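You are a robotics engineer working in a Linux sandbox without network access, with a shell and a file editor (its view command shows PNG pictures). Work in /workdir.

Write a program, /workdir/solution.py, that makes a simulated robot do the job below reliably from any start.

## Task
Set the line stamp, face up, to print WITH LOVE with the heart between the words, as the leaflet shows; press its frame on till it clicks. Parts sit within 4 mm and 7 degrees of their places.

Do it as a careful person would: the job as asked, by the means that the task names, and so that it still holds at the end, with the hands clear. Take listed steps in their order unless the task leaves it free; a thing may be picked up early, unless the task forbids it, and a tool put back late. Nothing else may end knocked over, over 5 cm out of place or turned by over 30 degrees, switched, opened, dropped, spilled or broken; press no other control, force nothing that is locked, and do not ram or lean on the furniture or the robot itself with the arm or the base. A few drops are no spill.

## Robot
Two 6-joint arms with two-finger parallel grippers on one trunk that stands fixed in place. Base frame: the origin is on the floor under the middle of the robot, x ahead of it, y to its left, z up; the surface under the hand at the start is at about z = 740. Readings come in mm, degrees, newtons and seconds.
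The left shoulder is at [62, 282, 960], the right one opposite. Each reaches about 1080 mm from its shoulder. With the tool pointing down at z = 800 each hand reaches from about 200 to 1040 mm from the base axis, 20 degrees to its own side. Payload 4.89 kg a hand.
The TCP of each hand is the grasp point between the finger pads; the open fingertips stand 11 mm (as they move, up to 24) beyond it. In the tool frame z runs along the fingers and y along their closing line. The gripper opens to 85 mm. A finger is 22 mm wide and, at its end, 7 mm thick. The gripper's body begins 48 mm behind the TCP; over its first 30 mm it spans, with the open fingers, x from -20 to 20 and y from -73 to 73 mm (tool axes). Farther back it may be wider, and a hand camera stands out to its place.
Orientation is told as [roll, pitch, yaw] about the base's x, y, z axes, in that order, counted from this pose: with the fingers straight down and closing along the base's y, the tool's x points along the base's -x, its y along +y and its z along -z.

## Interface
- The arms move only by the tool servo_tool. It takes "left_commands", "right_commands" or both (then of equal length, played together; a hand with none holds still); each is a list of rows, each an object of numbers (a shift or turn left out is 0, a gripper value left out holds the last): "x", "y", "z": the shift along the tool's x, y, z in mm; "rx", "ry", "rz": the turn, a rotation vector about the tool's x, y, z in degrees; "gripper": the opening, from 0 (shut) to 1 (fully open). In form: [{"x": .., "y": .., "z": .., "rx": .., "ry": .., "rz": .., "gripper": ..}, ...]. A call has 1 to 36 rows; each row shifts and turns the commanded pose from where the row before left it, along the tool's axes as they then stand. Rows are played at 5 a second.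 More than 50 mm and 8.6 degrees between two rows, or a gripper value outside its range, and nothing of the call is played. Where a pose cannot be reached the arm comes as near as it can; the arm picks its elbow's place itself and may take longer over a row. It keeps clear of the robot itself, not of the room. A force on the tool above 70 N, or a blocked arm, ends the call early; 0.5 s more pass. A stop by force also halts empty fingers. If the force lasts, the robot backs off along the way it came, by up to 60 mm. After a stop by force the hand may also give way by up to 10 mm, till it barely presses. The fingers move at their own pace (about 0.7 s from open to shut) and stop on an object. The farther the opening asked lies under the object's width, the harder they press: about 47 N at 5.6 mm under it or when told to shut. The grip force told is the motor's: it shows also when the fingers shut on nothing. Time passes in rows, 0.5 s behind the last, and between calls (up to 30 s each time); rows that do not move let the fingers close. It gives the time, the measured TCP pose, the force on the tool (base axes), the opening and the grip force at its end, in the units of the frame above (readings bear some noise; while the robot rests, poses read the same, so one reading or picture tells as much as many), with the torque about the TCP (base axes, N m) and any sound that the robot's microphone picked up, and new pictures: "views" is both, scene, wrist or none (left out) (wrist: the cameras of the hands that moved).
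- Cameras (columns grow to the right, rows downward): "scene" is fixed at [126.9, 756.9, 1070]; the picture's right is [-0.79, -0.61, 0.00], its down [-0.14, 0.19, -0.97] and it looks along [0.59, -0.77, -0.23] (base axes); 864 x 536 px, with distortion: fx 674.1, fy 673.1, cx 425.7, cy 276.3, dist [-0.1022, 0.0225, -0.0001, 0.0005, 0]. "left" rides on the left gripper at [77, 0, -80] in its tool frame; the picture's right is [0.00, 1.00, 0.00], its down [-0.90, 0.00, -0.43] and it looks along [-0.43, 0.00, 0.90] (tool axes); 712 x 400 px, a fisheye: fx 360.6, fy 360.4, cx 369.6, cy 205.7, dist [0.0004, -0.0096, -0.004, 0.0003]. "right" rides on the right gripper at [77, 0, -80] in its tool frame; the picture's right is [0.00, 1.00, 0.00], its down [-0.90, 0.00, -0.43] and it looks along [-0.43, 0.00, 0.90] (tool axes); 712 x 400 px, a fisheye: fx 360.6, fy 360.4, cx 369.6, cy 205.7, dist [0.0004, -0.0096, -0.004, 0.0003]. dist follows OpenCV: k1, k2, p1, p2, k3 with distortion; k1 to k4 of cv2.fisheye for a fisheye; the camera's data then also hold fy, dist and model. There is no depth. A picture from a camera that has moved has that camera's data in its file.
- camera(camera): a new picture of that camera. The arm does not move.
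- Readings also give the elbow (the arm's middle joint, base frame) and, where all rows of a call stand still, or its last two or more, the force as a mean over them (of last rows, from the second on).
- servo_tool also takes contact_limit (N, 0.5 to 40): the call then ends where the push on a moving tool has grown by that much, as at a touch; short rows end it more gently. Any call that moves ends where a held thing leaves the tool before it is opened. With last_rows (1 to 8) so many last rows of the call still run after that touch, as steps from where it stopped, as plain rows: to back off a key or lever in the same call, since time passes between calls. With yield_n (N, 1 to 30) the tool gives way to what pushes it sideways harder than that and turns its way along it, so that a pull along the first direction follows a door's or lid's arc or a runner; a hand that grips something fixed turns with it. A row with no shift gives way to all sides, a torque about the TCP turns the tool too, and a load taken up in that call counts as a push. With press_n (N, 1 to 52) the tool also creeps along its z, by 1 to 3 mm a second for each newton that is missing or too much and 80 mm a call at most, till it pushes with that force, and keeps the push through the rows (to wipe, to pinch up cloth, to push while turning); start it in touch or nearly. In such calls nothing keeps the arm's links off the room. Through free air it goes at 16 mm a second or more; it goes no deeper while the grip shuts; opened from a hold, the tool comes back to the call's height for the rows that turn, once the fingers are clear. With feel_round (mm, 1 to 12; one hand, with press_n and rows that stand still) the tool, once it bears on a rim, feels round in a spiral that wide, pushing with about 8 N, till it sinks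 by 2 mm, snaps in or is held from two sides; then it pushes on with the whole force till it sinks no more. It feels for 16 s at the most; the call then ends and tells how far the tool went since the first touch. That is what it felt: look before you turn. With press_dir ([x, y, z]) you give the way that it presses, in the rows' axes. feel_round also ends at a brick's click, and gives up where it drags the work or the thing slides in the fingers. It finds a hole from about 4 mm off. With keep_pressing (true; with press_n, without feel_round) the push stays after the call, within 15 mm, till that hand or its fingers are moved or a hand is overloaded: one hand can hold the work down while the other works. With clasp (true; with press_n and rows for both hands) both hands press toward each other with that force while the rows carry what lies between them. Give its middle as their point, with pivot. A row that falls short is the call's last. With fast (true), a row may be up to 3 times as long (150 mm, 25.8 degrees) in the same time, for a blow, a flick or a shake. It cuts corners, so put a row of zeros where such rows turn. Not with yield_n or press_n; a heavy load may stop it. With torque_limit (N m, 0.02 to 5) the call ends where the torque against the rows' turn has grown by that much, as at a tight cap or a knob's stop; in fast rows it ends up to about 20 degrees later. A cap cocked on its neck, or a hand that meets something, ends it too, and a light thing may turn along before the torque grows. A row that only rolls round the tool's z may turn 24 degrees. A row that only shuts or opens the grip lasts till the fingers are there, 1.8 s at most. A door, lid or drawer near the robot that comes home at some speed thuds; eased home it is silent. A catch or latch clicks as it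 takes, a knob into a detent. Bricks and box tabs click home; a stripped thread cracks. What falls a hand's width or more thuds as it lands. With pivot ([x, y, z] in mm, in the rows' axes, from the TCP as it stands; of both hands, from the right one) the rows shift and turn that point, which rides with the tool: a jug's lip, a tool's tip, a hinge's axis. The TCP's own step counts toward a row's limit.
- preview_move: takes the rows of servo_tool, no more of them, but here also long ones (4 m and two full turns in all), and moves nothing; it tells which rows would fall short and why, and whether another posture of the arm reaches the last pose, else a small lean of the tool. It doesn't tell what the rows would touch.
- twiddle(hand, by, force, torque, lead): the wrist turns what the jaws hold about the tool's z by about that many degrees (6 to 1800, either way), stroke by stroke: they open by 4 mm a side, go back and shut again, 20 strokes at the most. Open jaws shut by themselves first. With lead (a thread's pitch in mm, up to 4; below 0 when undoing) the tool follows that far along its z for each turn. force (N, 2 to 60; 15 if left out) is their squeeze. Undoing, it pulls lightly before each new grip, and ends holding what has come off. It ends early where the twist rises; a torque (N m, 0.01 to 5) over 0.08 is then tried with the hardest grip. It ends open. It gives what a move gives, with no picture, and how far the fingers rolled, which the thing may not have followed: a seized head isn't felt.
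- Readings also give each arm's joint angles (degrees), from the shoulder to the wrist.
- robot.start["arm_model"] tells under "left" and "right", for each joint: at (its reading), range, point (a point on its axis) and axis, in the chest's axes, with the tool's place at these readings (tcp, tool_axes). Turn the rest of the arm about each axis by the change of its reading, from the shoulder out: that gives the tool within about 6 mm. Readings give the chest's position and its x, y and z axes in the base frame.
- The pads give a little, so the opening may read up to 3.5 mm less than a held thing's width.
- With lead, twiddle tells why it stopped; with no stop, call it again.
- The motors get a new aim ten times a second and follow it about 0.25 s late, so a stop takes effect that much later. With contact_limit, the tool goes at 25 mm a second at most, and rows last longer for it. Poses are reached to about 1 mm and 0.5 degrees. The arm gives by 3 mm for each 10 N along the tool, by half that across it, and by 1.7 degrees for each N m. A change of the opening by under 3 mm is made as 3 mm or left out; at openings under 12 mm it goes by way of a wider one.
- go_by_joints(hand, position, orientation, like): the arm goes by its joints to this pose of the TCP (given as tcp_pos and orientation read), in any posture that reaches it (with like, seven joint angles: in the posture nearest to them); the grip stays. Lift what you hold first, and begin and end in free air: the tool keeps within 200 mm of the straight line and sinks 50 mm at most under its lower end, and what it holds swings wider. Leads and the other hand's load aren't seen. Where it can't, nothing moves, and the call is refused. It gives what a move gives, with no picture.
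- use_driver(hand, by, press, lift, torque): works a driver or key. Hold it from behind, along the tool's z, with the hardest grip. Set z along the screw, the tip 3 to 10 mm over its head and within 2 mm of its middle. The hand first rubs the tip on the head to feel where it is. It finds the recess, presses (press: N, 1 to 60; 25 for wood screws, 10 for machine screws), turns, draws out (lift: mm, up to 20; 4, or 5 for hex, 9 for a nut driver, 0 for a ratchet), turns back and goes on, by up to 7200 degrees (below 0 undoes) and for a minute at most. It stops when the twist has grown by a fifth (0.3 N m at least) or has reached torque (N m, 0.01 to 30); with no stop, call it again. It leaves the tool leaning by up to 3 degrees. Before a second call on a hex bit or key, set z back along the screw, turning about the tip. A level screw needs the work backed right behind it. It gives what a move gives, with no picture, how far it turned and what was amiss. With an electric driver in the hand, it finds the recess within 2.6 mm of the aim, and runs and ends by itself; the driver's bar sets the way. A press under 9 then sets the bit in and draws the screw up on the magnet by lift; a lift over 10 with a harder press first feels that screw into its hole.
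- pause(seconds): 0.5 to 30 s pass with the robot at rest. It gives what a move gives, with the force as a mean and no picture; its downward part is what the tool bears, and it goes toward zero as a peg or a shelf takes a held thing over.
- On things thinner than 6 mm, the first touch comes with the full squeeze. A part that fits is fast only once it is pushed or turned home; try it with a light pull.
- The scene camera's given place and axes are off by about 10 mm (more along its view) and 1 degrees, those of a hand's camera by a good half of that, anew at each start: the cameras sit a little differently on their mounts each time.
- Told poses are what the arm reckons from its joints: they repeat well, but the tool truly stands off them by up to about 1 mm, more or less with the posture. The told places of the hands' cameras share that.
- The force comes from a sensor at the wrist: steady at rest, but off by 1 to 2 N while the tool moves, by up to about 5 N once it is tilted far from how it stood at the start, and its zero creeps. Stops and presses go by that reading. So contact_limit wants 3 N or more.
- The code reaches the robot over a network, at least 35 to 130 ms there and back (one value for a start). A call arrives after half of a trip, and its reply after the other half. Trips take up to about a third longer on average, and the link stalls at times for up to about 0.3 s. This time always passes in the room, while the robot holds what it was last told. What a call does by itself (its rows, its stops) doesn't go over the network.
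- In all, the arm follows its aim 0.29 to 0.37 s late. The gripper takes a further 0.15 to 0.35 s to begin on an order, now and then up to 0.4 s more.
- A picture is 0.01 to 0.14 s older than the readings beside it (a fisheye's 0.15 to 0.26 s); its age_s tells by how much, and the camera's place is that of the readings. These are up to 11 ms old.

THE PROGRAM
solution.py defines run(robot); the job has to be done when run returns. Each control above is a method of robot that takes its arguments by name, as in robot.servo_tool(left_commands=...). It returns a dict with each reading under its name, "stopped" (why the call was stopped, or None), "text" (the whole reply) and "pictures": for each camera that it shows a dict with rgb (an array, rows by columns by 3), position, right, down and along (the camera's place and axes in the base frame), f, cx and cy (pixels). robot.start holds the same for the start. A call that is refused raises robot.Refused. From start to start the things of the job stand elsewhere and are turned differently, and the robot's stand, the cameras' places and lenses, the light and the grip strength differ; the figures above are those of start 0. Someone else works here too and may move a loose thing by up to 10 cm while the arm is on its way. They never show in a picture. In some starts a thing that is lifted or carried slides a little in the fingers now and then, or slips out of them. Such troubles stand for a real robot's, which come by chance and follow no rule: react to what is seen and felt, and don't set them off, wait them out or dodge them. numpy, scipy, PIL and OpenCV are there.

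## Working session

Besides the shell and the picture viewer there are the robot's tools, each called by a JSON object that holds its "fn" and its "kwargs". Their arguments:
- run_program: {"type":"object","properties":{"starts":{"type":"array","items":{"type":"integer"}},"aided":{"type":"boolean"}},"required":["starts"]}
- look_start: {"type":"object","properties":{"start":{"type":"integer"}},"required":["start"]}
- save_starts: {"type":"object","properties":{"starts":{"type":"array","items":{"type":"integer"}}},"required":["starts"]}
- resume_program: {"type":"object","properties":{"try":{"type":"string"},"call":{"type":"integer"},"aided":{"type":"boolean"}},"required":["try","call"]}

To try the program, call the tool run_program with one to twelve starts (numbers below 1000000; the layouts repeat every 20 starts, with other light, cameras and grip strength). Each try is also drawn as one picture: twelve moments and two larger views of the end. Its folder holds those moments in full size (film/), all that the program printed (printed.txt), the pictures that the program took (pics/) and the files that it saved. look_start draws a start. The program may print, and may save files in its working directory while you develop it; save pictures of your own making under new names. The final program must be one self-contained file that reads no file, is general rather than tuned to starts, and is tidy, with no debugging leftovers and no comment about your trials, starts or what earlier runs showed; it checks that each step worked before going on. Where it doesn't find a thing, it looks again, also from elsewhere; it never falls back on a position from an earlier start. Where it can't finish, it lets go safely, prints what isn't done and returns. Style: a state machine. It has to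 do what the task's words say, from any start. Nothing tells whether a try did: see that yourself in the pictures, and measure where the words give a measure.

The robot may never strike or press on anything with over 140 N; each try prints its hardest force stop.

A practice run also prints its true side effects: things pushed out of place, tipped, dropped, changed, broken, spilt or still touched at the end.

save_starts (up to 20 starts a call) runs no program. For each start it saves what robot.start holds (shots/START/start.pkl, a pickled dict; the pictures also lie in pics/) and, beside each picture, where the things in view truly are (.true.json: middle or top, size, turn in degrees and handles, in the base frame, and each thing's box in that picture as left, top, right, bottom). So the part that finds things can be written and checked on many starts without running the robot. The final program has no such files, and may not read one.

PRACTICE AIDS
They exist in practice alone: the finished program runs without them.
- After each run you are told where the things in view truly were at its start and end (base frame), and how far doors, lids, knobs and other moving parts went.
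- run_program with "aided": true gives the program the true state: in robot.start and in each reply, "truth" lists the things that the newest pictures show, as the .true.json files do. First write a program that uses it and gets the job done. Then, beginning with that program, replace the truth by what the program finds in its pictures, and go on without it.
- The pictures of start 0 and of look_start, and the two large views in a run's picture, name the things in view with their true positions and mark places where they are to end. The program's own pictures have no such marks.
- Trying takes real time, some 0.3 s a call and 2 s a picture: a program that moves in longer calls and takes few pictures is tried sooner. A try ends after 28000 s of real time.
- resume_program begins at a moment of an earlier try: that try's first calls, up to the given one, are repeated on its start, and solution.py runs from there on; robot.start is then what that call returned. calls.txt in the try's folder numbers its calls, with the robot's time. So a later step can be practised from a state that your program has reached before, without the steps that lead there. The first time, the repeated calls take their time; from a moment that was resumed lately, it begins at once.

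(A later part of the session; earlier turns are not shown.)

```bash
cd /workdir; cat src/a_base.py src/b_view.py
```

```text
"""Sets the line stamp to print WITH <heart> LOVE and presses its frame on.

The hand cameras find every part by fitting its known shape to the edges in
their pictures. A state machine (class Job) sets the blocks in the leaflet's
order, looks at the result of each step, and ends with the frame.

Lengths are in mm, angles in degrees, forces in N. Poses are 4 x 4 matrices.
"""
import contextlib
import functools
import itertools
from collections import Counter, namedtuple

import cv2
import numpy as np
from scipy.spatial.transform import Rotation

# ---------------------------------------------------------------------- poses

UP = np.array([0.0, 0.0, 1.0])


def shift(x=0.0, y=0.0, z=0.0):
    pose = np.eye(4)
    pose[:3, 3] = x, y, z
    return pose


def turn(x=0.0, y=0.0, z=0.0):
    """The pose of a rotation vector."""
    pose = np.eye(4)
    pose[:3, :3] = cv2.Rodrigues(np.radians([x, y, z]).astype(float))[0]
    return pose


def inverse(pose):
    result = np.eye(4)
    result[:3, :3] = pose[:3, :3].T
    result[:3, 3] = -pose[:3, :3].T @ pose[:3, 3]
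    return result


def apply(pose, points):
    return np.asarray(points, float) @ pose[:3, :3].T + pose[:3, 3]


def rotation_vector(pose):
    return Rotation.from_matrix(pose[:3, :3]).as_rotvec(degrees=True)


def norm(vectors):
    return np.linalg.norm(vectors, axis=-1)


def wrap(angle):
    return (angle + 180.0) % 360.0 - 180.0


def heading(vector):
    return np.degrees(np.arctan2(vector[1], vector[0]))


def between(a, b):
    """The angle between two vectors."""
    return np.degrees(np.arccos(np.clip(a @ b / (norm(a) * norm(b) + 1e-12), -1.0, 1.0)))


def slope(axis):
    return between(axis, UP)


def level(position, yaw):
    return shift(*position) @ turn(z=yaw)


def raised(pose, height):
    return shift(z=height) @ pose


def near(pose, other, distance=np.inf, angle=np.inf):
    step = inverse(pose) @ other
    return norm(step[:3, 3]) < distance and norm(rotation_vector(step)) < angle


# --------------------------------------------------------------------- shapes

TABLE = 740.0
MAT, BOARD, REST = np.array([580.0, 970.0]), np.array([220.0, 220.0]), np.array([220.0, 110.0])
PLATE_HEIGHT, RAIL_HEIGHT = 6.0, 13.0
RAILS = [[[x - 6, -38, 0], [x + 6, 38, RAIL_HEIGHT]] for x in (-60, 60)]
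LEAFLET_WIDTH, LEAFLET_LENGTH, LEAFLET_LEAN = 420.0, 300.0, 27.0

# A block's origin is the middle of its underside; its glyph's top points to +y.
WIDTHS = {"W": 22, "I": 12, "T": 16, "H": 18, "heart": 20,
          "L": 14, "O": 19, "V": 17, "E": 15}
ORDER = list(WIDTHS)
SAME_WHEN_TURNED = {"I", "H", "O", "frame"}
FOOT_DEPTH, FOOT_HEIGHT = 25.0, 8.8
NECK_DEPTH, NECK_HEIGHT = 19.0, 22.2
BLOCK_HEIGHT = 23.8
GLYPH_HEIGHT, STROKE = 14.6, 2.6

# The mount's and the frame's origins are the middles of their undersides.
OUTSIDE = np.array([179.0, 46.0])
RIM = np.array([166.8, 32.9])
CHANNEL = np.array([155.2, 26.0])
FLOOR_HEIGHT, LEDGE_HEIGHT, RIM_HEIGHT = 15.0, 18.0, 24.0
SKIRT = np.array([167.6, 33.7])
WINDOW = np.array([155.9, 20.1])
SKIRT_HEIGHT, FRAME_HEIGHT = 6.0, 9.0
FACE_UP, FACE_DOWN = np.eye(4), shift(z=FRAME_HEIGHT) @ turn(x=180)

# Weights on the logarithms of red, green and blue that pick out a material.
WOOD = np.array([1.0, 0.0, -1.0])
RED = np.array([1.0, -1.0, 0.0])
TEAL = np.array([-1.0, 0.5, 0.5])
GREEN = np.array([-0.5, 1.0, -0.5])
BRIGHT = np.full(3, 1 / 3)


def box(length, depth, bottom, top):
    return [[-length / 2, -depth / 2, bottom], [length / 2, depth / 2, top]]


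def ring(outer, inner, bottom, top):
    """Four boxes round a rectangular hole."""
    (a, b), (c, d) = outer / 2, inner / 2
    return [[[-a, d, bottom], [a, b, top]], [[-a, -b, bottom], [a, -d, top]],
            [[c, -d, bottom], [a, d, top]], [[-a, -d, bottom], [-c, d, top]]]


def corners(boxes):
    return np.array([list(itertools.product(*np.transpose(b))) for b in boxes])


GLYPH_PIXELS, GLYPH_SPAN = 10, 32


def draw_glyph(name):
    """The mirrored glyph as a mask; its columns go with x, its rows with y."""
    ticks = (np.arange(GLYPH_SPAN * GLYPH_PIXELS) + 0.5) / GLYPH_PIXELS
    x, y = np.meshgrid(ticks - GLYPH_SPAN / 2, ticks - GLYPH_SPAN / 2)
    a, b, r = WIDTHS[name] / 2 - 2, GLYPH_HEIGHT / 2, STROKE / 2
    within = (abs(x) < a) & (abs(y) < b)
    top, bottom = y > b - STROKE, y < STROKE - b
    stem, spine, bar = abs(x) < r, x > a - STROKE, abs(y) < r

    def strokes(*path):
        mask = np.zeros(x.shape, bool)
        for (x0, y0), (x1, y1) in itertools.pairwise(path):
            dx, dy, px, py = x1 - x0, y1 - y0, abs(x) - x0, y - y0
            t = np.clip((px * dx + py * dy) / (dx * dx + dy * dy), 0, 1)
            mask |= np.hypot(px - t * dx, py - t * dy) < r
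        return mask

    if name == "heart":
        t = np.linspace(0, 2 * np.pi, 100)
        curve = np.c_[a * np.sin(t) ** 3,
                      (13 * np.cos(t) - 5 * np.cos(2 * t) - 2 * np.cos(3 * t)
                       - np.cos(4 * t) + 2.5) * b / 14.5]
        pixels = np.int32((curve + GLYPH_SPAN / 2) * GLYPH_PIXELS)
        return cv2.fillPoly(np.zeros(x.shape, np.uint8), [pixels], 1) > 0
    if name == "O":
        return ((np.hypot(x / a, y / b) < 1)
                & (np.hypot(x / (a - STROKE), y / (b - STROKE)) > 1))
    if name == "V":
        return strokes((a - r, b - r), (0, r - b))
    if name == "W":
        return strokes((a - r, b - r), ((a - r) / 2, r - b), (0, b / 2))
    return within & {"I": stem | top | bottom,
                     "T": stem | top,
                     "H": bar | (abs(x) > a - STROKE),
                     "L": spine | bottom,
                     "E": spine | top | bottom | (bar & (x > 1.5 - a))}[name]


class Shape:
    """A union of boxes, with points and directions along its edges."""

    def __init__(self, boxes, tint, spacing, glyph=None):
        self.boxes = np.array(boxes, float)
        self.tint = tint
        self.middle = (self.boxes[:, 0].min(0) + self.boxes[:, 1].max(0)) / 2
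        self.corners = corners(self.boxes)
        self.points, self.tangents = self._edges(spacing)
        self.outline, self.outward = self._outline(glyph, spacing)
        self.hull = np.vstack([*self.corners, self.outline])

    def contains(self, points):
        points = points[:, None]
        return ((points > self.boxes[:, 0]) & (points < self.boxes[:, 1])).all(2).any(1)

    def _edges(self, spacing):
        rows = []
        for (low, high), axis in itertools.product(self.boxes, range(3)):
            count = max(1, round((high[axis] - low[axis]) / spacing))
            ticks = [(low[k], high[k]) for k in range(3)]
            ticks[axis] = np.linspace(low[axis], high[axis], 2 * count + 1)[1::2]
            points = np.array(list(itertools.product(*ticks)))
            u, tangent, v = np.roll(np.eye(3), 1 - axis, 0)
            filled = sum(self.contains(points + 0.05 * (i * u + j * v + 0.1 * tangent)) * 1
                         for i in (-1, 1) for j in (-1, 1))
            rows += [np.r_[point, tangent] for point in points[filled % 2 == 1]]
        rows = np.unique(np.round(rows, 3), axis=0)
        return rows[:, :3], rows[:, 3:]

    @staticmethod
    def _outline(glyph, spacing):
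        """Points on the glyph's top edge and their outward normals."""
        if glyph is None:
            return np.zeros((0, 3)), np.zeros((0, 3))
        contours, _ = cv2.findContours(np.uint8(glyph), cv2.RETR_LIST, cv2.CHAIN_APPROX_NONE)
        pixels = np.vstack([c[::round(0.7 * spacing * GLYPH_PIXELS), 0] for c in contours])
        down, right = np.gradient(cv2.GaussianBlur(np.float32(glyph), (0, 0), 3))
        at = pixels[:, 1], pixels[:, 0]
        outward = -np.c_[right[at], down[at], np.zeros(len(pixels))]
        outward /= norm(outward)[:, None] + 1e-9
        flat = (pixels + 0.5) / GLYPH_PIXELS - GLYPH_SPAN / 2
        points = np.c_[flat, np.full(len(pixels), BLOCK_HEIGHT)]
        return points + outward * 0.5 / GLYPH_PIXELS, outward


BLOCKS = {name: Shape([box(width, FOOT_DEPTH, 0.3, FOOT_HEIGHT),
                       box(width, NECK_DEPTH, FOOT_HEIGHT, NECK_HEIGHT)],
                      WOOD, 1.5, draw_glyph(name))
          for name, width in WIDTHS.items()}
MOUNT = Shape([box(*OUTSIDE, 0.8, FLOOR_HEIGHT)]
              + ring(OUTSIDE, CHANNEL, FLOOR_HEIGHT, LEDGE_HEIGHT)
              + ring(RIM, CHANNEL, LEDGE_HEIGHT, RIM_HEIGHT), WOOD, 2.5)
FRAME = Shape(ring(OUTSIDE, SKIRT, 0, SKIRT_HEIGHT)
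              + ring(OUTSIDE, WINDOW, SKIRT_HEIGHT, FRAME_HEIGHT), TEAL, 2.5)
SHAPES = {**BLOCKS, "frame": FRAME}

# Where the blocks stand in the mount when they are pushed up to its +x end.
SLOTS = {name: np.array([CHANNEL[0] / 2 - end + WIDTHS[name] / 2, 0, FLOOR_HEIGHT])
         for name, end in zip(ORDER, itertools.accumulate(WIDTHS.values()))}


def set_mount():
    """The mount with all its blocks, as one shape."""
    boxes = [MOUNT.boxes, *(BLOCKS[name].boxes + SLOTS[name] for name in ORDER)]
    shape = Shape(np.vstack(boxes), WOOD, 2.5)
    shape.outline = np.vstack([BLOCKS[name].outline + SLOTS[name] for name in ORDER])
    shape.outward = np.vstack([BLOCKS[name].outward for name in ORDER])
    return shape


SET_MOUNT = set_mount()

# The hand, in the tool's frame.
FULL_OPENING = 85.0
FINGER_WIDTH, FINGER_LENGTH, TIP_THICKNESS, FINGER_THICKNESS = 22.0, 37.5, 7.0, 13.0
FINGER_LINK = 57.2


def fingertip(opening):
    """How far the fingertips stand beyond the TCP: they swing on a link."""
    return 24.0 - FINGER_LINK + np.sqrt(FINGER_LINK ** 2 - (opening / 2 - 6.3) ** 2)


def finger_boxes(opening, thickness, margin=0.0):
    a, b, tip = FINGER_WIDTH / 2 + margin, opening / 2, fingertip(opening)
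    return [[[-a, low, tip - FINGER_LENGTH], [a, low + thickness, tip + margin]]
            for low in (b, -b - thickness)]


OPEN_FINGERS = Shape([[[-half, low, -26.0], [half, low + 6.8, tip]]
                      for low in (42.7, -49.5) for half, tip in ((10.5, 7.9), (8.0, 10.6))],
                     -0.6 * BRIGHT, 1.0)


# ---------------------------------------------------------------- edge fitting

Matches = namedtuple("Matches", "rows misses weights expected")
Fit = namedtuple("Fit", "pose score seen")

EDGE_FLOOR, EDGE_CLEAR = 0.012, 0.05
EDGE_NOISE = 1.0


def cast(eye, rays, bodies):
    """Depth, upward part of the face's normal and body index where rays first hit."""
    count = np.arange(len(rays))
    depth, up = np.full(len(rays), 1e6), np.zeros(len(rays))
    index = np.full(len(rays), -1)
    for number, (pose, boxes) in enumerate(bodies):
        local = rays @ pose[:3, :3]
        local[abs(local) < 1e-9] = 1e-9
        spans = (np.asarray(boxes) - apply(inverse(pose), eye)) / local[:, None, None]
        enter, leave = spans.min(2), spans.max(2).min(2)
        first = np.where((enter.max(2) < leave) & (leave > 0), enter.max(2), 1e6)
        best = first.argmin(1)
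        axis = enter[count, best].argmax(1)
        nearer = first[count, best] < depth
        depth[nearer] = first[count, best][nearer]
        up[nearer] = (-np.sign(local[count, axis]) * pose[2, axis])[nearer]
        index[nearer] = number
    return depth, up, index


class View:
    """A picture from a hand's fisheye camera, with where the hand stood."""

    def __init__(self, picture, hand):
        self.hand, self.tool, self.opening = hand, hand.pose.copy(), hand.opening
        self.focal = np.array([picture["f"], picture["fy"]])
        self.centre = np.array([picture["cx"], picture["cy"]])
        self.lens = np.r_[np.asarray(picture["dist"])[::-1], 1.0]
        self.image = cv2.GaussianBlur(np.float32(picture["rgb"]), (0, 0), 0.7)
        self.size = np.array(self.image.shape[1::-1])

    @property
    def camera(self):
        return self.tool @ self.hand.camera

    @property
    def eye(self):
        return self.camera[:3, 3]

    def project(self, points):
        local = apply(inverse(self.camera), points)
        radius = norm(local[..., :2]) + 1e-9
        angle = np.minimum(np.arctan2(radius, local[..., 2]), 1.5)
        scale = angle * np.polyval(self.lens, angle ** 2) / radius
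        return self.centre + self.focal * local[..., :2] * scale[..., None]

    def rays(self, pixels):
        flat = (pixels - self.centre) / self.focal
        angle = radius = norm(flat) + 1e-9
        for _ in range(4):
            angle = radius / np.polyval(self.lens, angle ** 2)
        local = np.concatenate([flat * (np.sin(angle) / radius)[..., None],
                                np.cos(angle)[..., None]], -1)
        return local @ self.camera[:3, :3].T

    def on_plane(self, pixels, height):
        rays = self.rays(np.asarray(pixels, float))
        return self.eye + rays * ((height - self.eye[2]) / np.minimum(rays[..., 2:], -1e-3))

    def inside(self, pixels, margin):
        return (((pixels > margin) & (pixels < self.size - 1 - margin)).all(-1)
                & (norm((pixels - self.centre) / self.focal) < 1.0))

    def sample(self, pixels, image=None):
        return cv2.remap(self.image if image is None else image, np.float32(pixels), None,
                         cv2.INTER_LINEAR, borderMode=cv2.BORDER_REPLICATE)

    def own_hand(self):
        """The hand as a body that hides things."""
        half, top = self.opening / 2, fingertip(self.opening) - FINGER_LENGTH
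        inner, outer = 0.8 * half + 1, half + 34
        links = [[[-20, inner, -95], [20, outer, top]], [[-20, -outer, -95], [20, -inner, top]]]
        return self.tool, finger_boxes(self.opening, FINGER_THICKNESS, 0.5) + links

    def shows(self, points, others=(), margin=4):
        offsets = np.atleast_2d(points) - self.eye
        depth, _, _ = cast(self.eye, offsets / norm(offsets)[:, None],
                           [self.own_hand(), *others])
        return (depth > norm(offsets)) & self.inside(self.project(np.atleast_2d(points)), margin)


def visible_edges(view, shape, pose, hiding):
    """A shape's edge points in view: their places, pixels, normals and weights,
    and which of them outline a glyph."""
    eye = view.eye
    outline = shape.outline.copy()
    sight = apply(inverse(pose), eye) - outline
    outline[(sight * shape.outward).sum(1) > 0, 2] -= BLOCK_HEIGHT - NECK_HEIGHT - 0.1
    points = apply(pose, np.vstack([shape.points, outline]))
    tangents = np.vstack([shape.tangents, np.cross(shape.outward, UP)]) @ pose[:3, :3].T
    glyph = np.arange(len(points)) >= len(shape.points)
    distance, pixels = norm(points - eye), view.project(points)
    along = view.project(points + 0.1 * tangents) - pixels
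    extent = norm(along) * distance / (0.1 * view.focal[0])
    shrunk = shape.boxes + [[0.02], [-0.02]]
    depth, _, _ = cast(eye, (points - eye) / distance[:, None], [(pose, shrunk), *hiding])
    keep = (depth > distance - 0.8) & view.inside(pixels, 4) & (extent > 0.25)
    normals = along[keep][:, ::-1] * [1, -1] / norm(along[keep])[:, None]
    return points[keep], pixels[keep], normals, extent[keep].clip(0, 1), glyph[keep]


def expected_edges(view, shape, pose, hiding):
    """The shape's visible edge points, and what the picture should do at each.

    Along an edge's normal, `brighter` is the sign of the change in brightness
    and `tinted` that of the change in `tint`; either is 0 where it is unknown.
    """
    points, pixels, normals, weights, glyph = visible_edges(view, shape, pose, hiding)
    eye, distance = view.eye, norm(points - view.eye)
    bodies = [(pose, shape.boxes), *hiding]
    (depth_a, up_a, body_a), (depth_b, up_b, body_b) = (
        cast(eye, view.rays(pixels + side * normals), bodies) for side in (-1.0, 1.0))
    tinted = (body_b == 0) * 1.0 - (body_a == 0)
    if shape.tint is WOOD:
        tinted[(body_a > 0) | (body_b > 0)] = 0
    brighter = np.where(abs(up_b - up_a) > 0.4, np.sign(up_b - up_a),
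                        np.sign(depth_a - depth_b) * (abs(depth_a - depth_b) > 4))
    brighter[tinted != 0] = 0
    weights *= np.where((tinted != 0) | (brighter != 0), 1.0, 0.2)
    in_the_hands_shade = norm(points - view.tool[:3, 3]) < 30
    brighter[in_the_hands_shade] = 0
    tinted[glyph], brighter[glyph], weights[glyph] = -1.0, 1.0, 1.0
    hidden = ((body_a > 0) & (depth_a < distance - 2)) | ((body_b > 0) & (depth_b < distance - 2))
    keep = ~hidden & ((body_a == 0) | (body_b == 0))
    if shape is OPEN_FINGERS:
        _, y, z = apply(inverse(pose), points).T
        keep &= (tinted != 0) & (z > -19) & ((abs(y) < 43) | (z > 7))
    tints = np.where(glyph[:, None], RED, shape.tint)
    return [a[keep] for a in (points, pixels, normals, brighter, tinted, tints, weights)]


def match_edges(view, shape, pose, reach, others=()):
    """Seeks each expected edge within `reach` pixels.

    The rows tell how an edge moves in the picture with a shift of the shape
    and with a turn about its middle.
    """
    hiding = [*others] if shape is OPEN_FINGERS else [view.own_hand(), *others]
    points, pixels, normals, brighter, tinted, tints, expected = expected_edges(
        view, shape, pose, hiding)
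    if len(points) == 0:
        return Matches(np.zeros((0, 6)), *np.zeros((3, 0)))
    offsets = np.arange(-reach - 2.5, reach + 2.6, 0.5)
    line = pixels[:, None] + offsets[:, None] * normals[:, None]
    sideways = normals[:, None, ::-1] * [1, -1]
    profile = sum(view.sample(line + side * sideways) for side in (-1.2, 0.0, 1.2)) / 3
    before, after = profile[:, :-8], profile[:, 8:]
    change = (profile[:, 5:-3] - profile[:, 3:-5]) / ((before + after).mean(2)[..., None] / 2 + 30)
    strength = np.where(brighter[:, None] != 0, brighter[:, None] * change.mean(2),
                        norm(change) / np.sqrt(3)).clip(0)
    on_glyph = (tinted * brighter != 0)[:, None]
    strength = np.maximum(strength, -change @ RED * on_glyph)
    tint = (np.log((after + 8) / (before + 8)) * tints[:, None]).sum(2) * tinted[:, None]
    merit = np.sqrt(strength) * np.where(tinted[:, None] != 0, (0.3 + tint / 0.25).clip(0.1, 1), 1)
    peaks = (strength[:, 1:-1] >= strength[:, :-2]) & (strength[:, 1:-1] > strength[:, 2:])
    offsets = offsets[5:-5]
    merit = merit[:, 1:-1] * peaks * np.exp(-0.8 * (offsets / reach) ** 2)
    count, best = np.arange(len(points)), merit.argmax(1)
    left, peak, right = (strength[count, best + k] for k in range(3))
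    misses = offsets[best] + 0.25 * ((right - left) / (2 * peak - left - right + 1e-9)).clip(-1, 1)
    weights = ((peak - EDGE_FLOOR) / (EDGE_CLEAR - EDGE_FLOOR)).clip(0, 1) * peaks[count, best]
    weights *= np.where(tinted != 0, (0.5 + tint[count, best + 1] / 0.2).clip(0.1, 1), 1)
    slopes = np.stack([((view.project(points + 0.1 * axis) - pixels) * normals).sum(1) / 0.1
                       for axis in np.eye(3)], 1)
    arms = points - apply(pose, shape.middle)
    rows = np.hstack([slopes, np.radians(np.cross(arms, slopes))])
    return Matches(rows, misses, weights * expected, expected)


def robust_solve(rows, misses, weights, softness, slack, drift):
    """The step that best explains the misses; `slack` holds it and `drift` near zero."""
    stiffness = 1.0 / np.asarray(slack, float) ** 2
    step = np.zeros(rows.shape[1])
    for _ in range(5):
        trust = weights / (1 + ((misses - rows @ step) / softness) ** 2) / EDGE_NOISE ** 2
        step = np.linalg.solve((rows.T * trust) @ rows + np.diag(stiffness),
                               (rows.T * trust) @ misses - stiffness * drift)
    return step


def nudged(shape, pose, step):
    """The pose shifted, and turned about the shape's middle, in the base's axes."""
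    middle = apply(pose, shape.middle)
    return shift(*(middle + step[:3])) @ turn(*step[3:]) @ shift(*-middle) @ pose


def agreement(matches):
    """The share of the expected edges that the pictures show, and their number."""
    expected = sum(m.expected.sum() for m in matches)
    shown = sum((m.weights * np.exp(-(m.misses / 1.0) ** 2)).sum() for m in matches)
    return shown / max(expected, 1.0), expected


# How far a fit may move a thing: along x, y, z and about x, y, z.
FLAT = (30, 30, 0.01, 0.01, 0.01, 30)
FREE = (30, 30, 4, 15, 15, 30)
NUDGED = (3, 3, 0.01, 0.01, 0.01, 0.3)
SEATED = (4, 0.5, 0.01, 0.01, 0.01, 1)
ON_MOUNT = (1, 1, 2, 0.5, 0.5, 0.5)
SLID = (0.01, 1, 4, 0.01, 0.01, 0.01)
SLID_OR_TILTED = (2, 1, 4, 0.01, 3, 1)


def fit(views, shape, pose, slack, reaches=(6, 4, 3, 2, 2), others=(), axes=np.eye(4)):
    """Refines a pose till the shape's edges lie on the pictures' edges.

    `slack` is given in the frame `axes`.
    """
    basis = np.kron(np.eye(2), axes[:3, :3])
    drift = np.zeros(6)
    for reach in reaches:
        matches = [match_edges(view, shape, pose, reach, others) for view in views]
        rows, misses, weights, _ = (np.concatenate(part) for part in zip(*matches))
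        step = robust_solve(rows @ basis, misses, weights, reach / 3, slack, drift)
        drift += step
        pose = nudged(shape, pose, basis @ step)
    return Fit(pose, *agreement([match_edges(view, shape, pose, 2, others) for view in views]))


GOOD, FAIR, POOR = 0.55, 0.4, 0.3


def best_fit(views, shape, poses, slack, **options):
    """The first good fit from these rough poses, else the best one."""
    best = None
    for pose in poses:
        found = fit(views, shape, pose, slack, **options)
        best = found if best is None or found.score > best.score else best
        if best.score > GOOD + 0.05:
            break
    return best


def abreast(pose):
    """Rough poses for a long part, whose parallel edges are easily mixed up."""
    return [pose @ shift(y=y) for y in (0, -3, 3)]


def centre_camera(views):
    """Shifts the camera's place on the hand till the open fingers fit roughly."""
    view = views[0]
    points, _, normals, _, tinted, _, _ = expected_edges(view, OPEN_FINGERS, view.tool, [])
    brightness = np.log(np.mean([v.image.mean(2) for v in views], axis=0) + 8)
    across, along = np.arange(-15, 16, 1.5), np.arange(-24, 25, 2.0)
    shifts = np.array(list(itertools.product(across, across, along)))
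    pixels = view.project(points - (shifts @ view.camera[:3, :3].T)[:, None])
    before, after = (view.sample(pixels + side * normals, brightness) for side in (-3, 3))
    best = ((before - after).clip(-0.4, 0.4) @ tinted).argmax()
    view.hand.camera = view.hand.camera @ shift(*shifts[best])


def fit_camera(views, things, reaches):
    """Refines the camera's pose on the hand from its fingers and from flat things.

    `things` holds pairs of a shape and its rough pose.
    """
    hand, poses = views[0].hand, [pose for _, pose in things]
    slack = np.r_[3, 3, 3, 0.7, 0.7, 0.7, np.tile(FLAT, len(things))]
    drift = np.zeros(len(slack))
    for reach in reaches:
        parts = []
        for view, number in itertools.product(views, range(-1, len(things))):
            shape = things[number][0] if number >= 0 else OPEN_FINGERS
            pose = poses[number] if number >= 0 else view.tool
            found = match_edges(view, shape, pose, reach)
            moves, turns = found.rows[:, :3], found.rows[:, 3:]
            turns = turns + np.radians(np.cross(apply(pose, shape.middle) - view.eye, moves))
            rows = np.zeros((len(moves), len(slack)))
            rows[:, :6] = -np.hstack([moves @ view.camera[:3, :3], turns @ view.camera[:3, :3]])
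            if number >= 0:
                rows[:, 6 * number + 6:][:, :6] = found.rows
            parts.append((rows, found.misses, found.weights))
        step = robust_solve(*map(np.concatenate, zip(*parts)), reach / 3, slack, drift)
        drift += step
        hand.camera = hand.camera @ shift(*step[:3]) @ turn(*step[3:6])
        poses = [nudged(shape, pose, move)
                 for (shape, _), pose, move in zip(things, poses, step[6:].reshape(-1, 6))]
```

{"fn": "run_program", "kwargs": {"starts": [60,61,62,63,64]}}

```text
start 60: the program ran to its end; ended at 509 s after 341 calls; force stops 0; side effects: none; picture: runs/041_start60/film.png
truly, at the start (base frame, mm): stamp mount middle [749.0, -56.0, 752.0], turned 11.0 degrees; letter w type block middle [747.0, 285.0, 758.0], turned 79.0 degrees; letter i type block middle [558.0, 240.0, 752.0], turned 7.0 degrees; letter t type block middle [617.0, 116.0, 756.0], turned -137.0 degrees; letter h type block middle [773.0, 138.0, 758.0], turned 65.0 degrees; heart type block middle [565.0, -92.0, 752.0], turned -94.0 degrees; letter l type block middle [716.0, 192.0, 758.0], turned -110.0 degrees; letter o type block middle [674.0, 388.0, 752.0], turned -3.0 degrees; letter v type block middle [635.0, 70.0, 752.0], turned -103.0 degrees; letter e type block middle [682.0, 277.0, 758.0], turned -117.0 degrees; stamp frame middle [713.0, -288.0, 757.0], turned -93.0 degrees; type board middle [711.0, 242.0, 743.0], turned -86.0 degrees; frame rest middle [713.0, -288.0, 746.0], turned -93.0 degrees
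truly, at the end (base frame, mm): stamp mount middle [757.0, -53.0, 752.0], turned 11.0 degrees; letter w type block middle [823.0, -41.0, 767.0], turned 11.0 degrees; letter i type block middle [806.0, -44.0, 767.0], turned 11.0 degrees; letter t type block middle [792.0, -47.0, 767.0], turned 11.0 degrees; letter h type block middle [775.0, -50.0, 767.0], turned 11.0 degrees; heart type block middle [757.0, -54.0, 767.0], turned 11.0 degrees; letter l type block middle [740.0, -57.0, 767.0], turned 11.0 degrees; letter o type block middle [724.0, -60.0, 767.0], turned 11.0 degrees; letter v type block middle [706.0, -63.0, 767.0], turned 11.0 degrees; letter e type block middle [690.0, -66.0, 767.0], turned 11.0 degrees; stamp frame middle [757.0, -53.0, 763.0], turned -169.0 degrees; front panel middle [633.0, -758.0, 779.0], turned 90.0 degrees; end wall middle [725.0, -727.0, 783.0], turned -90.0 degrees; pen divider middle [725.0, -771.0, 779.0], turned -90.0 degrees; panel rack middle [688.0, -837.0, 746.0], turned -90.0 degrees
The stamp is set and its frame has clicked on.

start 61: the program ran to its end; ended at 517 s after 345 calls; force stops 0; side effects: none; picture: runs/041_start61/film.png
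truly, at the start (base frame, mm): stamp mount middle [723.0, -57.0, 752.0], turned 91.0 degrees; letter w type block middle [695.0, 284.0, 758.0], turned -141.0 degrees; letter i type block middle [665.0, 397.0, 752.0], turned -91.0 degrees; letter t type block middle [588.0, -17.0, 752.0], turned -113.0 degrees; letter h type block middle [496.0, 352.0, 752.0], turned -29.0 degrees; heart type block middle [654.0, 32.0, 752.0], turned -90.0 degrees; letter l type block middle [671.0, 211.0, 758.0], turned -102.0 degrees; letter o type block middle [742.0, 370.0, 755.0], turned -29.0 degrees; letter v type block middle [559.0, 88.0, 752.0], turned -8.0 degrees; letter e type block middle [621.0, 206.0, 758.0], turned 63.0 degrees; stamp frame middle [665.0, -369.0, 757.0], turned -118.0 degrees; type board middle [645.0, 247.0, 743.0], turned -90.0 degrees; frame rest middle [665.0, -369.0, 746.0], turned -118.0 degrees; line stamp leaflet middle [905.0, 18.0, 873.0], turned -90.0 degrees
truly, at the end (base frame, mm): stamp mount middle [722.0, -63.0, 752.0], turned 91.0 degrees; letter w type block middle [723.0, -129.0, 767.0], turned -89.0 degrees; letter i type block middle [723.0, -112.0, 767.0], turned 91.0 degrees; letter t type block middle [722.0, -98.0, 767.0], turned -89.0 degrees; letter h type block middle [722.0, -81.0, 767.0], turned -89.0 degrees; heart type block middle [722.0, -62.0, 767.0], turned -89.0 degrees; letter l type block middle [721.0, -45.0, 767.0], turned -89.0 degrees; letter o type block middle [721.0, -29.0, 767.0], turned -89.0 degrees; letter v type block middle [720.0, -11.0, 767.0], turned -89.0 degrees; letter e type block middle [720.0, 5.0, 767.0], turned -89.0 degrees; stamp frame middle [722.0, -63.0, 763.0], turned -89.0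 degrees; front panel middle [583.0, -758.0, 779.0], turned 90.0 degrees; end wall middle [675.0, -727.0, 783.0], turned -90.0 degrees; pen divider middle [675.0, -771.0, 779.0], turned -90.0 degrees; panel rack middle [638.0, -837.0, 746.0], turned -90.0 degrees; frame rest middle [665.0, -369.0, 746.0], turned -118.0 degrees
The stamp is set and its frame has clicked on.

start 62: the program ran to its end; ended at 844 s after 507 calls; force stops 0; side effects: none; picture: runs/041_start62/film.png
truly, at the start (base frame, mm): stamp mount middle [631.0, -66.0, 752.0], turned -31.0 degrees; letter w type block middle [688.0, 229.0, 758.0], turned -5.0 degrees; letter i type block middle [563.0, 39.0, 752.0], turned -64.0 degrees; letter t type block middle [730.0, 78.0, 752.0], turned -77.0 degrees; letter h type block middle [499.0, 347.0, 752.0], turned 91.0 degrees; heart type block middle [570.0, 391.0, 752.0], turned 5.0 degrees; letter l type block middle [626.0, 270.0, 758.0], turned 79.0 degrees; letter o type block middle [735.0, 33.0, 752.0], turned -74.0 degrees; letter v type block middle [637.0, 51.0, 752.0], turned 23.0 degrees; letter e type block middle [645.0, 315.0, 758.0], turned -90.0 degrees; stamp frame middle [614.0, -298.0, 757.0], turned -121.0 degrees; frame rest middle [614.0, -298.0, 746.0], turned -121.0 degrees; type board middle [645.0, 247.0, 743.0], turned -90.0 degrees; line stamp leaflet middle [909.0, -76.0, 873.0], turned -88.0 degrees
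truly, at the end (base frame, mm): stamp mount middle [640.0, -70.0, 752.0], turned -32.0 degrees; letter w type block middle [696.0, -105.0, 767.0], turned -32.0 degrees; letter i type block middle [682.0, -96.0, 767.0], turned 148.0 degrees; letter t type block middle [670.0, -88.0, 767.0], turned -32.0 degrees; letter h type block middle [656.0, -79.0, 767.0], turned 148.0 degrees; heart type block middle [639.0, -69.0, 767.0], turned -32.0 degrees; letter l type block middle [625.0, -60.0, 767.0], turned -32.0 degrees; letter o type block middle [611.0, -52.0, 767.0], turned -32.0 degrees; letter v type block middle [596.0, -42.0, 767.0], turned -32.0 degrees; letter e type block middle [581.0, -33.0, 767.0], turned -32.0 degrees; stamp frame middle [640.0, -70.0, 763.0], turned 148.0 degrees; front panel middle [583.0, -758.0, 779.0], turned 90.0 degrees; end wall middle [675.0, -727.0, 783.0], turned -90.0 degrees; pen divider middle [675.0, -771.0, 779.0], turned -90.0 degrees; panel rack middle [638.0, -837.0, 746.0], turned -90.0 degrees
The stamp is set and its frame has clicked on.

start 63: the program ran to its end; ended at 650 s after 396 calls; force stops 0; side effects: none; picture: runs/041_start63/film.png
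truly, at the start (base frame, mm): stamp mount middle [692.0, -26.0, 752.0], turned -88.0 degrees; letter w type block middle [622.0, 276.0, 758.0], turned -125.0 degrees; letter i type block middle [566.0, -50.0, 752.0], turned -76.0 degrees; letter t type block middle [527.0, 227.0, 756.0], turned 138.0 degrees; letter h type block middle [665.0, 109.0, 752.0], turned 146.0 degrees; heart type block middle [509.0, -59.0, 752.0], turned -152.0 degrees; letter l type block middle [688.0, 235.0, 758.0], turned -22.0 degrees; letter o type block middle [579.0, 15.0, 752.0], turned 51.0 degrees; letter v type block middle [778.0, 165.0, 748.0], turned 33.0 degrees; letter e type block middle [703.0, 314.0, 758.0], turned 115.0 degrees; stamp frame middle [695.0, -369.0, 757.0], turned -90.0 degrees; type board middle [645.0, 247.0, 743.0], turned -90.0 degrees; frame rest middle [695.0, -369.0, 746.0], turned -90.0 degrees; line stamp leaflet middle [903.0, -64.0, 873.0], turned -86.0 degrees
truly, at the end (base frame, mm): stamp mount middle [691.0, -31.0, 752.0], turned -88.0 degrees; letter w type block middle [694.0, -98.0, 767.0], turned -88.0 degrees; letter i type block middle [693.0, -81.0, 767.0], turned -88.0 degrees; letter t type block middle [692.0, -67.0, 767.0], turned -88.0 degrees; letter h type block middle [692.0, -50.0, 767.0], turned 92.0 degrees; heart type block middle [691.0, -31.0, 767.0], turned -88.0 degrees; letter l type block middle [690.0, -14.0, 767.0], turned -88.0 degrees; letter o type block middle [690.0, 3.0, 767.0], turned -88.0 degrees; letter v type block middle [689.0, 21.0, 767.0], turned -88.0 degrees; letter e type block middle [688.0, 38.0, 767.0], turned -88.0 degrees; stamp frame middle [691.0, -31.0, 763.0], turned 92.0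 degrees; front panel middle [583.0, -758.0, 779.0], turned 90.0 degrees; end wall middle [675.0, -727.0, 783.0], turned -90.0 degrees; pen divider middle [675.0, -771.0, 779.0], turned -90.0 degrees; panel rack middle [638.0, -837.0, 746.0], turned -90.0 degrees; frame rest middle [695.0, -369.0, 746.0], turned -90.0 degrees
The stamp is set and its frame has clicked on.

start 64: the program ran to its end; ended at 493 s after 344 calls; force stops 0; side effects: none; picture: runs/041_start64/film.png
truly, at the start (base frame, mm): stamp mount middle [702.0, 107.0, 752.0], turned 32.0 degrees; letter w type block middle [695.0, 298.0, 758.0], turned -8.0 degrees; letter i type block middle [723.0, 212.0, 752.0], turned -179.0 degrees; letter t type block middle [800.0, 348.0, 758.0], turned -92.0 degrees; letter h type block middle [558.0, 450.0, 752.0], turned -124.0 degrees; heart type block middle [597.0, 492.0, 752.0], turned 102.0 degrees; letter l type block middle [743.0, 318.0, 758.0], turned 77.0 degrees; letter o type block middle [827.0, 401.0, 758.0], turned -127.0 degrees; letter v type block middle [573.0, 275.0, 752.0], turned -92.0 degrees; letter e type block middle [665.0, 369.0, 758.0], turned -14.0 degrees; stamp frame middle [668.0, -230.0, 757.0], turned -108.0 degrees; type board middle [722.0, 369.0, 743.0], turned -82.0 degrees; frame rest middle [668.0, -230.0, 746.0], turned -108.0 degrees; line stamp leaflet middle [924.0, -3.0, 873.0], turned -87.0 degrees
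truly, at the end (base frame, mm): stamp mount middle [708.0, 111.0, 752.0], turned 32.0 degrees; letter w type block middle [764.0, 146.0, 767.0], turned 32.0 degrees; letter i type block middle [750.0, 137.0, 767.0], turned -148.0 degrees; letter t type block middle [738.0, 130.0, 767.0], turned 32.0 degrees; letter h type block middle [723.0, 121.0, 767.0], turned -148.0 degrees; heart type block middle [707.0, 111.0, 767.0], turned 32.0 degrees; letter l type block middle [693.0, 102.0, 767.0], turned 32.0 degrees; letter o type block middle [679.0, 93.0, 767.0], turned -148.0 degrees; letter v type block middle [663.0, 84.0, 767.0], turned 32.0 degrees; letter e type block middle [649.0, 75.0, 767.0], turned 32.0 degrees; stamp frame middle [708.0, 111.0, 763.0], turned 32.0 degrees; front panel middle [633.0, -658.0, 779.0], turned 90.0 degrees; end wall middle [725.0, -627.0, 783.0], turned -90.0 degrees; pen divider middle [725.0, -671.0, 779.0], turned -90.0 degrees; panel rack middle [688.0, -737.0, 746.0], turned -90.0 degrees
The stamp is set and its frame has clicked on.
```

```bash
cd /workdir; ls runs | tail -8; ls runs/041_start62; cat runs/041_start62/printed.txt; cmp <(cat src/[a-y]_*.py) solution.py && echo same
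```

```text
040_start57
040_start58
040_start59
041_start60
041_start61
041_start62
041_start63
041_start64
calls.txt
film
film.png
pics
printed.txt
solution.py
The stamp is set and its frame has clicked on.
same
```

View /workdir/runs/041_start62/film.png

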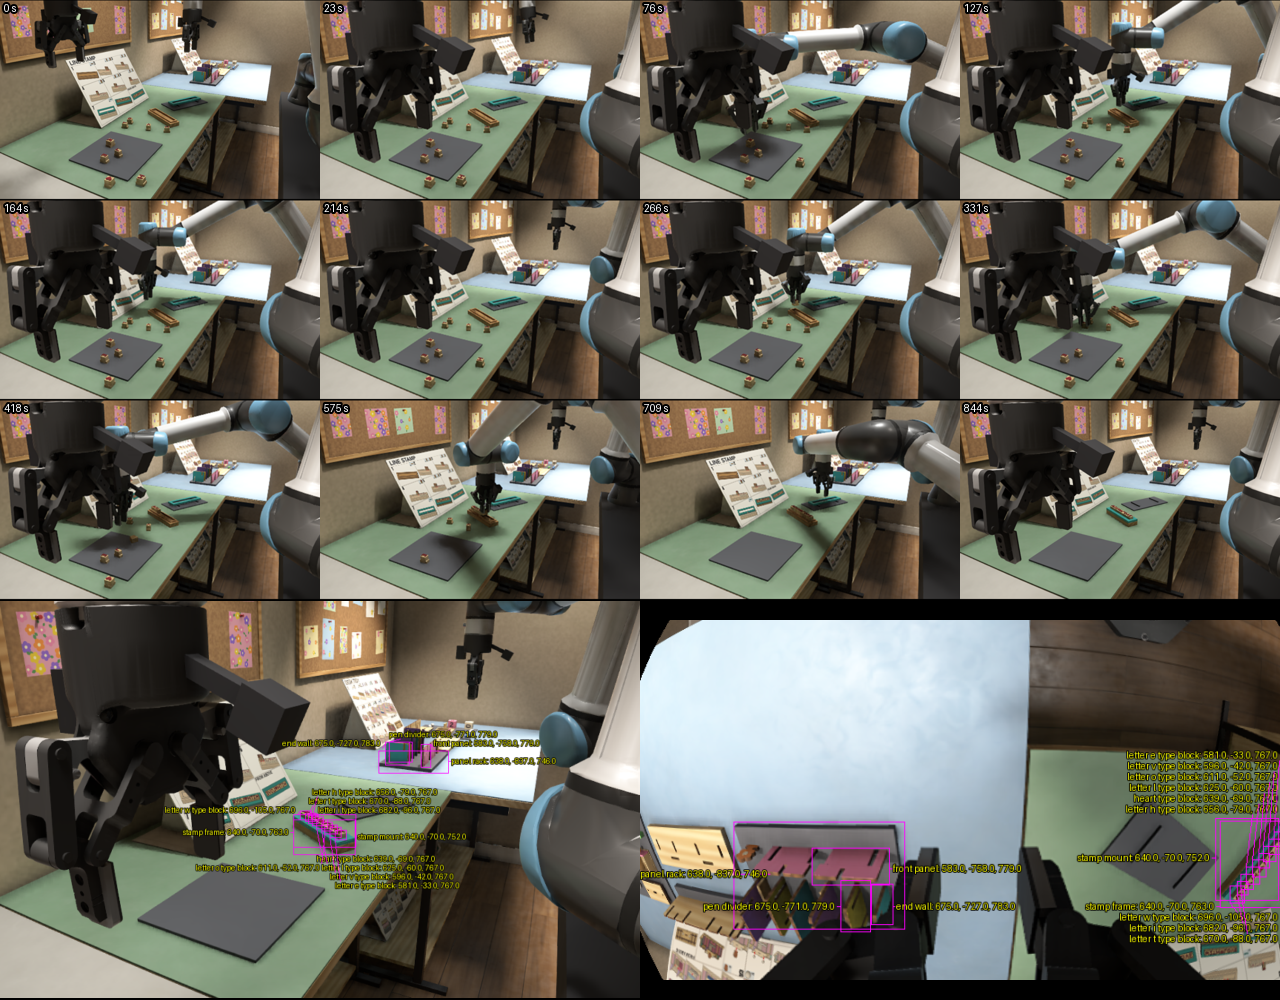

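{"fn": "run_program", "kwargs": {"starts": [65,66,67,68,69]}}

```text
start 65: the program ran to its end; ended at 685 s after 437 calls; force stops 0; side effects: none; picture: runs/042_start65/film.png
truly, at the start (base frame, mm): stamp mount middle [659.0, -118.0, 752.0], turned 89.0 degrees; letter w type block middle [597.0, 133.0, 758.0], turned 2.0 degrees; letter i type block middle [752.0, 275.0, 758.0], turned 11.0 degrees; letter t type block middle [832.0, 338.0, 752.0], turned -144.0 degrees; letter h type block middle [497.0, 286.0, 752.0], turned 136.0 degrees; heart type block middle [491.0, 337.0, 752.0], turned -93.0 degrees; letter l type block middle [609.0, 176.0, 758.0], turned -180.0 degrees; letter o type block middle [741.0, 5.0, 752.0], turned 71.0 degrees; letter v type block middle [628.0, 36.0, 752.0], turned 98.0 degrees; letter e type block middle [689.0, 232.0, 758.0], turned -76.0 degrees; stamp frame middle [593.0, -388.0, 757.0], turned -104.0 degrees; type board middle [645.0, 197.0, 743.0], turned -90.0 degrees; frame rest middle [593.0, -388.0, 746.0], turned -104.0 degrees; line stamp leaflet middle [874.0, -114.0, 873.0], turned -92.0 degrees
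truly, at the end (base frame, mm): stamp mount middle [660.0, -110.0, 752.0], turned 89.0 degrees; letter w type block middle [662.0, -44.0, 767.0], turned 89.0 degrees; letter i type block middle [661.0, -61.0, 767.0], turned 89.0 degrees; letter t type block middle [661.0, -75.0, 767.0], turned 89.0 degrees; letter h type block middle [661.0, -92.0, 767.0], turned -91.0 degrees; heart type block middle [660.0, -111.0, 767.0], turned 89.0 degrees; letter l type block middle [660.0, -128.0, 767.0], turned 89.0 degrees; letter o type block middle [659.0, -144.0, 767.0], turned 89.0 degrees; letter v type block middle [659.0, -162.0, 767.0], turned 89.0 degrees; letter e type block middle [658.0, -179.0, 767.0], turned 89.0 degrees; stamp frame middle [660.0, -110.0, 763.0], turned -91.0 degrees; front panel middle [583.0, -808.0, 779.0], turned 90.0 degrees; end wall middle [675.0, -777.0, 783.0], turned -90.0 degrees; frame rest middle [593.0, -388.0, 746.0], turned -104.0 degrees; pen divider middle [675.0, -821.0, 779.0], turned -90.0 degrees; panel rack middle [638.0, -887.0, 746.0], turned -90.0 degrees
The stamp is set and its frame has clicked on.

start 66: the program ran to its end; ended at 1581 s after 1048 calls; force stops 0; side effects: none; picture: runs/042_start66/film.png
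truly, at the start (base frame, mm): stamp mount middle [612.0, -4.0, 752.0], turned 170.0 degrees; letter w type block middle [644.0, 279.0, 758.0], turned -62.0 degrees; letter i type block middle [534.0, 71.0, 752.0], turned 155.0 degrees; letter t type block middle [662.0, 133.0, 752.0], turned 33.0 degrees; letter h type block middle [756.0, 484.0, 752.0], turned 164.0 degrees; heart type block middle [877.0, 412.0, 752.0], turned -136.0 degrees; letter l type block middle [595.0, 279.0, 758.0], turned 90.0 degrees; letter o type block middle [489.0, 496.0, 752.0], turned 147.0 degrees; letter v type block middle [601.0, 490.0, 752.0], turned -94.0 degrees; letter e type block middle [604.0, 392.0, 758.0], turned 165.0 degrees; stamp frame middle [549.0, -219.0, 757.0], turned -89.0 degrees; frame rest middle [549.0, -219.0, 746.0], turned -89.0 degrees; line stamp leaflet middle [842.0, -14.0, 873.0], turned -92.0 degrees; type board middle [595.0, 347.0, 743.0], turned -90.0 degrees
truly, at the end (base frame, mm): stamp mount middle [633.0, -10.0, 752.0], turned 171.0 degrees; letter w type block middle [699.0, -20.0, 767.0], turned -9.0 degrees; letter i type block middle [682.0, -17.0, 767.0], turned 171.0 degrees; letter t type block middle [668.0, -15.0, 767.0], turned -9.0 degrees; letter h type block middle [651.0, -13.0, 767.0], turned 171.0 degrees; heart type block middle [632.0, -10.0, 767.0], turned -9.0 degrees; letter l type block middle [616.0, -7.0, 767.0], turned -9.0 degrees; letter o type block middle [599.0, -4.0, 767.0], turned 171.0 degrees; letter v type block middle [581.0, -2.0, 767.0], turned -9.0 degrees; letter e type block middle [596.0, 110.0, 752.0], turned 0.0 degrees; stamp frame middle [549.0, -219.0, 757.0], turned -89.0 degrees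; front panel middle [533.0, -658.0, 779.0], turned 90.0 degrees; end wall middle [625.0, -627.0, 783.0], turned -90.0 degrees; pen divider middle [625.0, -671.0, 779.0], turned -90.0 degrees; panel rack middle [588.0, -737.0, 746.0], turned -90.0 degrees; type board middle [595.0, 347.0, 743.0], turned -90.0 degrees
Not done (fitting E in: no success in 24 tries). Still to be set: E, frame.

start 67: the program ran to its end; ended at 829 s after 521 calls; force stops 0; side effects: none; picture: runs/042_start67/film.png
truly, at the start (base frame, mm): stamp mount middle [800.0, -170.0, 752.0], turned 70.0 degrees; letter w type block middle [692.0, 236.0, 758.0], turned 93.0 degrees; letter i type block middle [706.0, -45.0, 752.0], turned -161.0 degrees; letter t type block middle [647.0, 296.0, 758.0], turned -45.0 degrees; letter h type block middle [820.0, -1.0, 752.0], turned 131.0 degrees; heart type block middle [743.0, 51.0, 752.0], turned 26.0 degrees; letter l type block middle [793.0, 171.0, 758.0], turned 115.0 degrees; letter o type block middle [681.0, -161.0, 752.0], turned -136.0 degrees; letter v type block middle [681.0, 339.0, 752.0], turned 108.0 degrees; letter e type block middle [775.0, 252.0, 758.0], turned 18.0 degrees; stamp frame middle [738.0, -426.0, 757.0], turned -70.0 degrees; frame rest middle [738.0, -426.0, 746.0], turned -70.0 degrees; type board middle [745.0, 197.0, 743.0], turned -90.0 degrees
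truly, at the end (base frame, mm): stamp mount middle [801.0, -165.0, 752.0], turned 68.0 degrees; letter w type block middle [826.0, -103.0, 767.0], turned 68.0 degrees; letter i type block middle [819.0, -119.0, 767.0], turned -112.0 degrees; letter t type block middle [814.0, -132.0, 767.0], turned 68.0 degrees; letter h type block middle [808.0, -147.0, 767.0], turned -112.0 degrees; heart type block middle [801.0, -165.0, 767.0], turned 68.0 degrees; letter l type block middle [794.0, -181.0, 767.0], turned 68.0 degrees; letter o type block middle [788.0, -196.0, 767.0], turned -112.0 degrees; letter v type block middle [781.0, -213.0, 767.0], turned 68.0 degrees; letter e type block middle [775.0, -228.0, 767.0], turned 68.0 degrees; stamp frame middle [801.0, -165.0, 763.0], turned 68.0 degrees; front panel middle [683.0, -808.0, 779.0], turned 90.0 degrees; frame rest middle [738.0, -426.0, 746.0], turned -70.0 degrees
The stamp is set and its frame has clicked on.

start 68: the program ran to its end; ended at 573 s after 361 calls; force stops 0; side effects: none; picture: runs/042_start68/film.png
truly, at the start (base frame, mm): stamp mount middle [619.0, -178.0, 752.0], turned -72.0 degrees; letter w type block middle [647.0, 103.0, 758.0], turned 80.0 degrees; letter i type block middle [503.0, -58.0, 752.0], turned -30.0 degrees; letter t type block middle [540.0, -251.0, 752.0], turned 165.0 degrees; letter h type block middle [445.0, 216.0, 752.0], turned -168.0 degrees; heart type block middle [842.0, 109.0, 752.0], turned 87.0 degrees; letter l type block middle [610.0, 168.0, 758.0], turned -144.0 degrees; letter o type block middle [676.0, -56.0, 752.0], turned -12.0 degrees; letter v type block middle [602.0, 316.0, 752.0], turned 140.0 degrees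; letter e type block middle [655.0, 160.0, 758.0], turned 117.0 degrees; stamp frame middle [639.0, -437.0, 757.0], turned -116.0 degrees; type board middle [595.0, 147.0, 743.0], turned -90.0 degrees; frame rest middle [639.0, -437.0, 746.0], turned -116.0 degrees; line stamp leaflet middle [864.0, -147.0, 873.0], turned -90.0 degrees
truly, at the end (base frame, mm): stamp mount middle [620.0, -186.0, 752.0], turned -71.0 degrees; letter w type block middle [641.0, -248.0, 767.0], turned -71.0 degrees; letter i type block middle [636.0, -232.0, 767.0], turned -71.0 degrees; letter t type block middle [631.0, -219.0, 767.0], turned -71.0 degrees; letter h type block middle [626.0, -203.0, 767.0], turned 109.0 degrees; heart type block middle [620.0, -185.0, 767.0], turned -71.0 degrees; letter l type block middle [615.0, -169.0, 767.0], turned -71.0 degrees; letter o type block middle [609.0, -153.0, 767.0], turned -71.0 degrees; letter v type block middle [604.0, -136.0, 767.0], turned -71.0 degrees; letter e type block middle [599.0, -121.0, 767.0], turned -71.0 degrees; stamp frame middle [620.0, -186.0, 763.0], turned 109.0 degrees; front panel middle [533.0, -858.0, 779.0], turned 90.0 degrees; end wall middle [625.0, -827.0, 783.0], turned -90.0 degrees; frame rest middle [639.0, -437.0, 746.0], turned -116.0 degrees; pen divider middle [625.0, -871.0, 779.0], turned -90.0 degrees
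The stamp is set and its frame has clicked on.

start 69: the program ran to its end; ended at 677 s after 417 calls; force stops 0; side effects: none; picture: runs/042_start69/film.png
truly, at the start (base frame, mm): stamp mount middle [772.0, -18.0, 752.0], turned -90.0 degrees; letter w type block middle [745.0, 247.0, 758.0], turned -90.0 degrees; letter i type block middle [606.0, 227.0, 752.0], turned -55.0 degrees; letter t type block middle [662.0, 16.0, 752.0], turned -84.0 degrees; letter h type block middle [691.0, 70.0, 752.0], turned -20.0 degrees; heart type block middle [923.0, 336.0, 752.0], turned 158.0 degrees; letter l type block middle [745.0, 179.0, 758.0], turned 90.0 degrees; letter o type block middle [970.0, 179.0, 752.0], turned -86.0 degrees; letter v type block middle [595.0, 113.0, 752.0], turned -44.0 degrees; letter e type block middle [745.0, 315.0, 758.0], turned -90.0 degrees; stamp frame middle [704.0, -335.0, 757.0], turned -79.0 degrees; type board middle [745.0, 247.0, 743.0], turned -90.0 degrees; frame rest middle [704.0, -335.0, 746.0], turned -79.0 degrees
truly, at the end (base frame, mm): stamp mount middle [772.0, -8.0, 752.0], turned -91.0 degrees; letter w type block middle [773.0, 58.0, 767.0], turned 89.0 degrees; letter i type block middle [773.0, 41.0, 767.0], turned 89.0 degrees; letter t type block middle [773.0, 27.0, 767.0], turned 89.0 degrees; letter h type block middle [773.0, 10.0, 767.0], turned 89.0 degrees; heart type block middle [772.0, -9.0, 767.0], turned 89.0 degrees; letter l type block middle [772.0, -26.0, 767.0], turned 89.0 degrees; letter o type block middle [772.0, -42.0, 767.0], turned -91.0 degrees; letter v type block middle [771.0, -60.0, 767.0], turned 89.0 degrees; letter e type block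 middle [771.0, -77.0, 767.0], turned 88.0 degrees; stamp frame middle [772.0, -8.0, 763.0], turned 89.0 degrees; front panel middle [683.0, -758.0, 779.0], turned 90.0 degrees
The stamp is set and its frame has clicked on.
```

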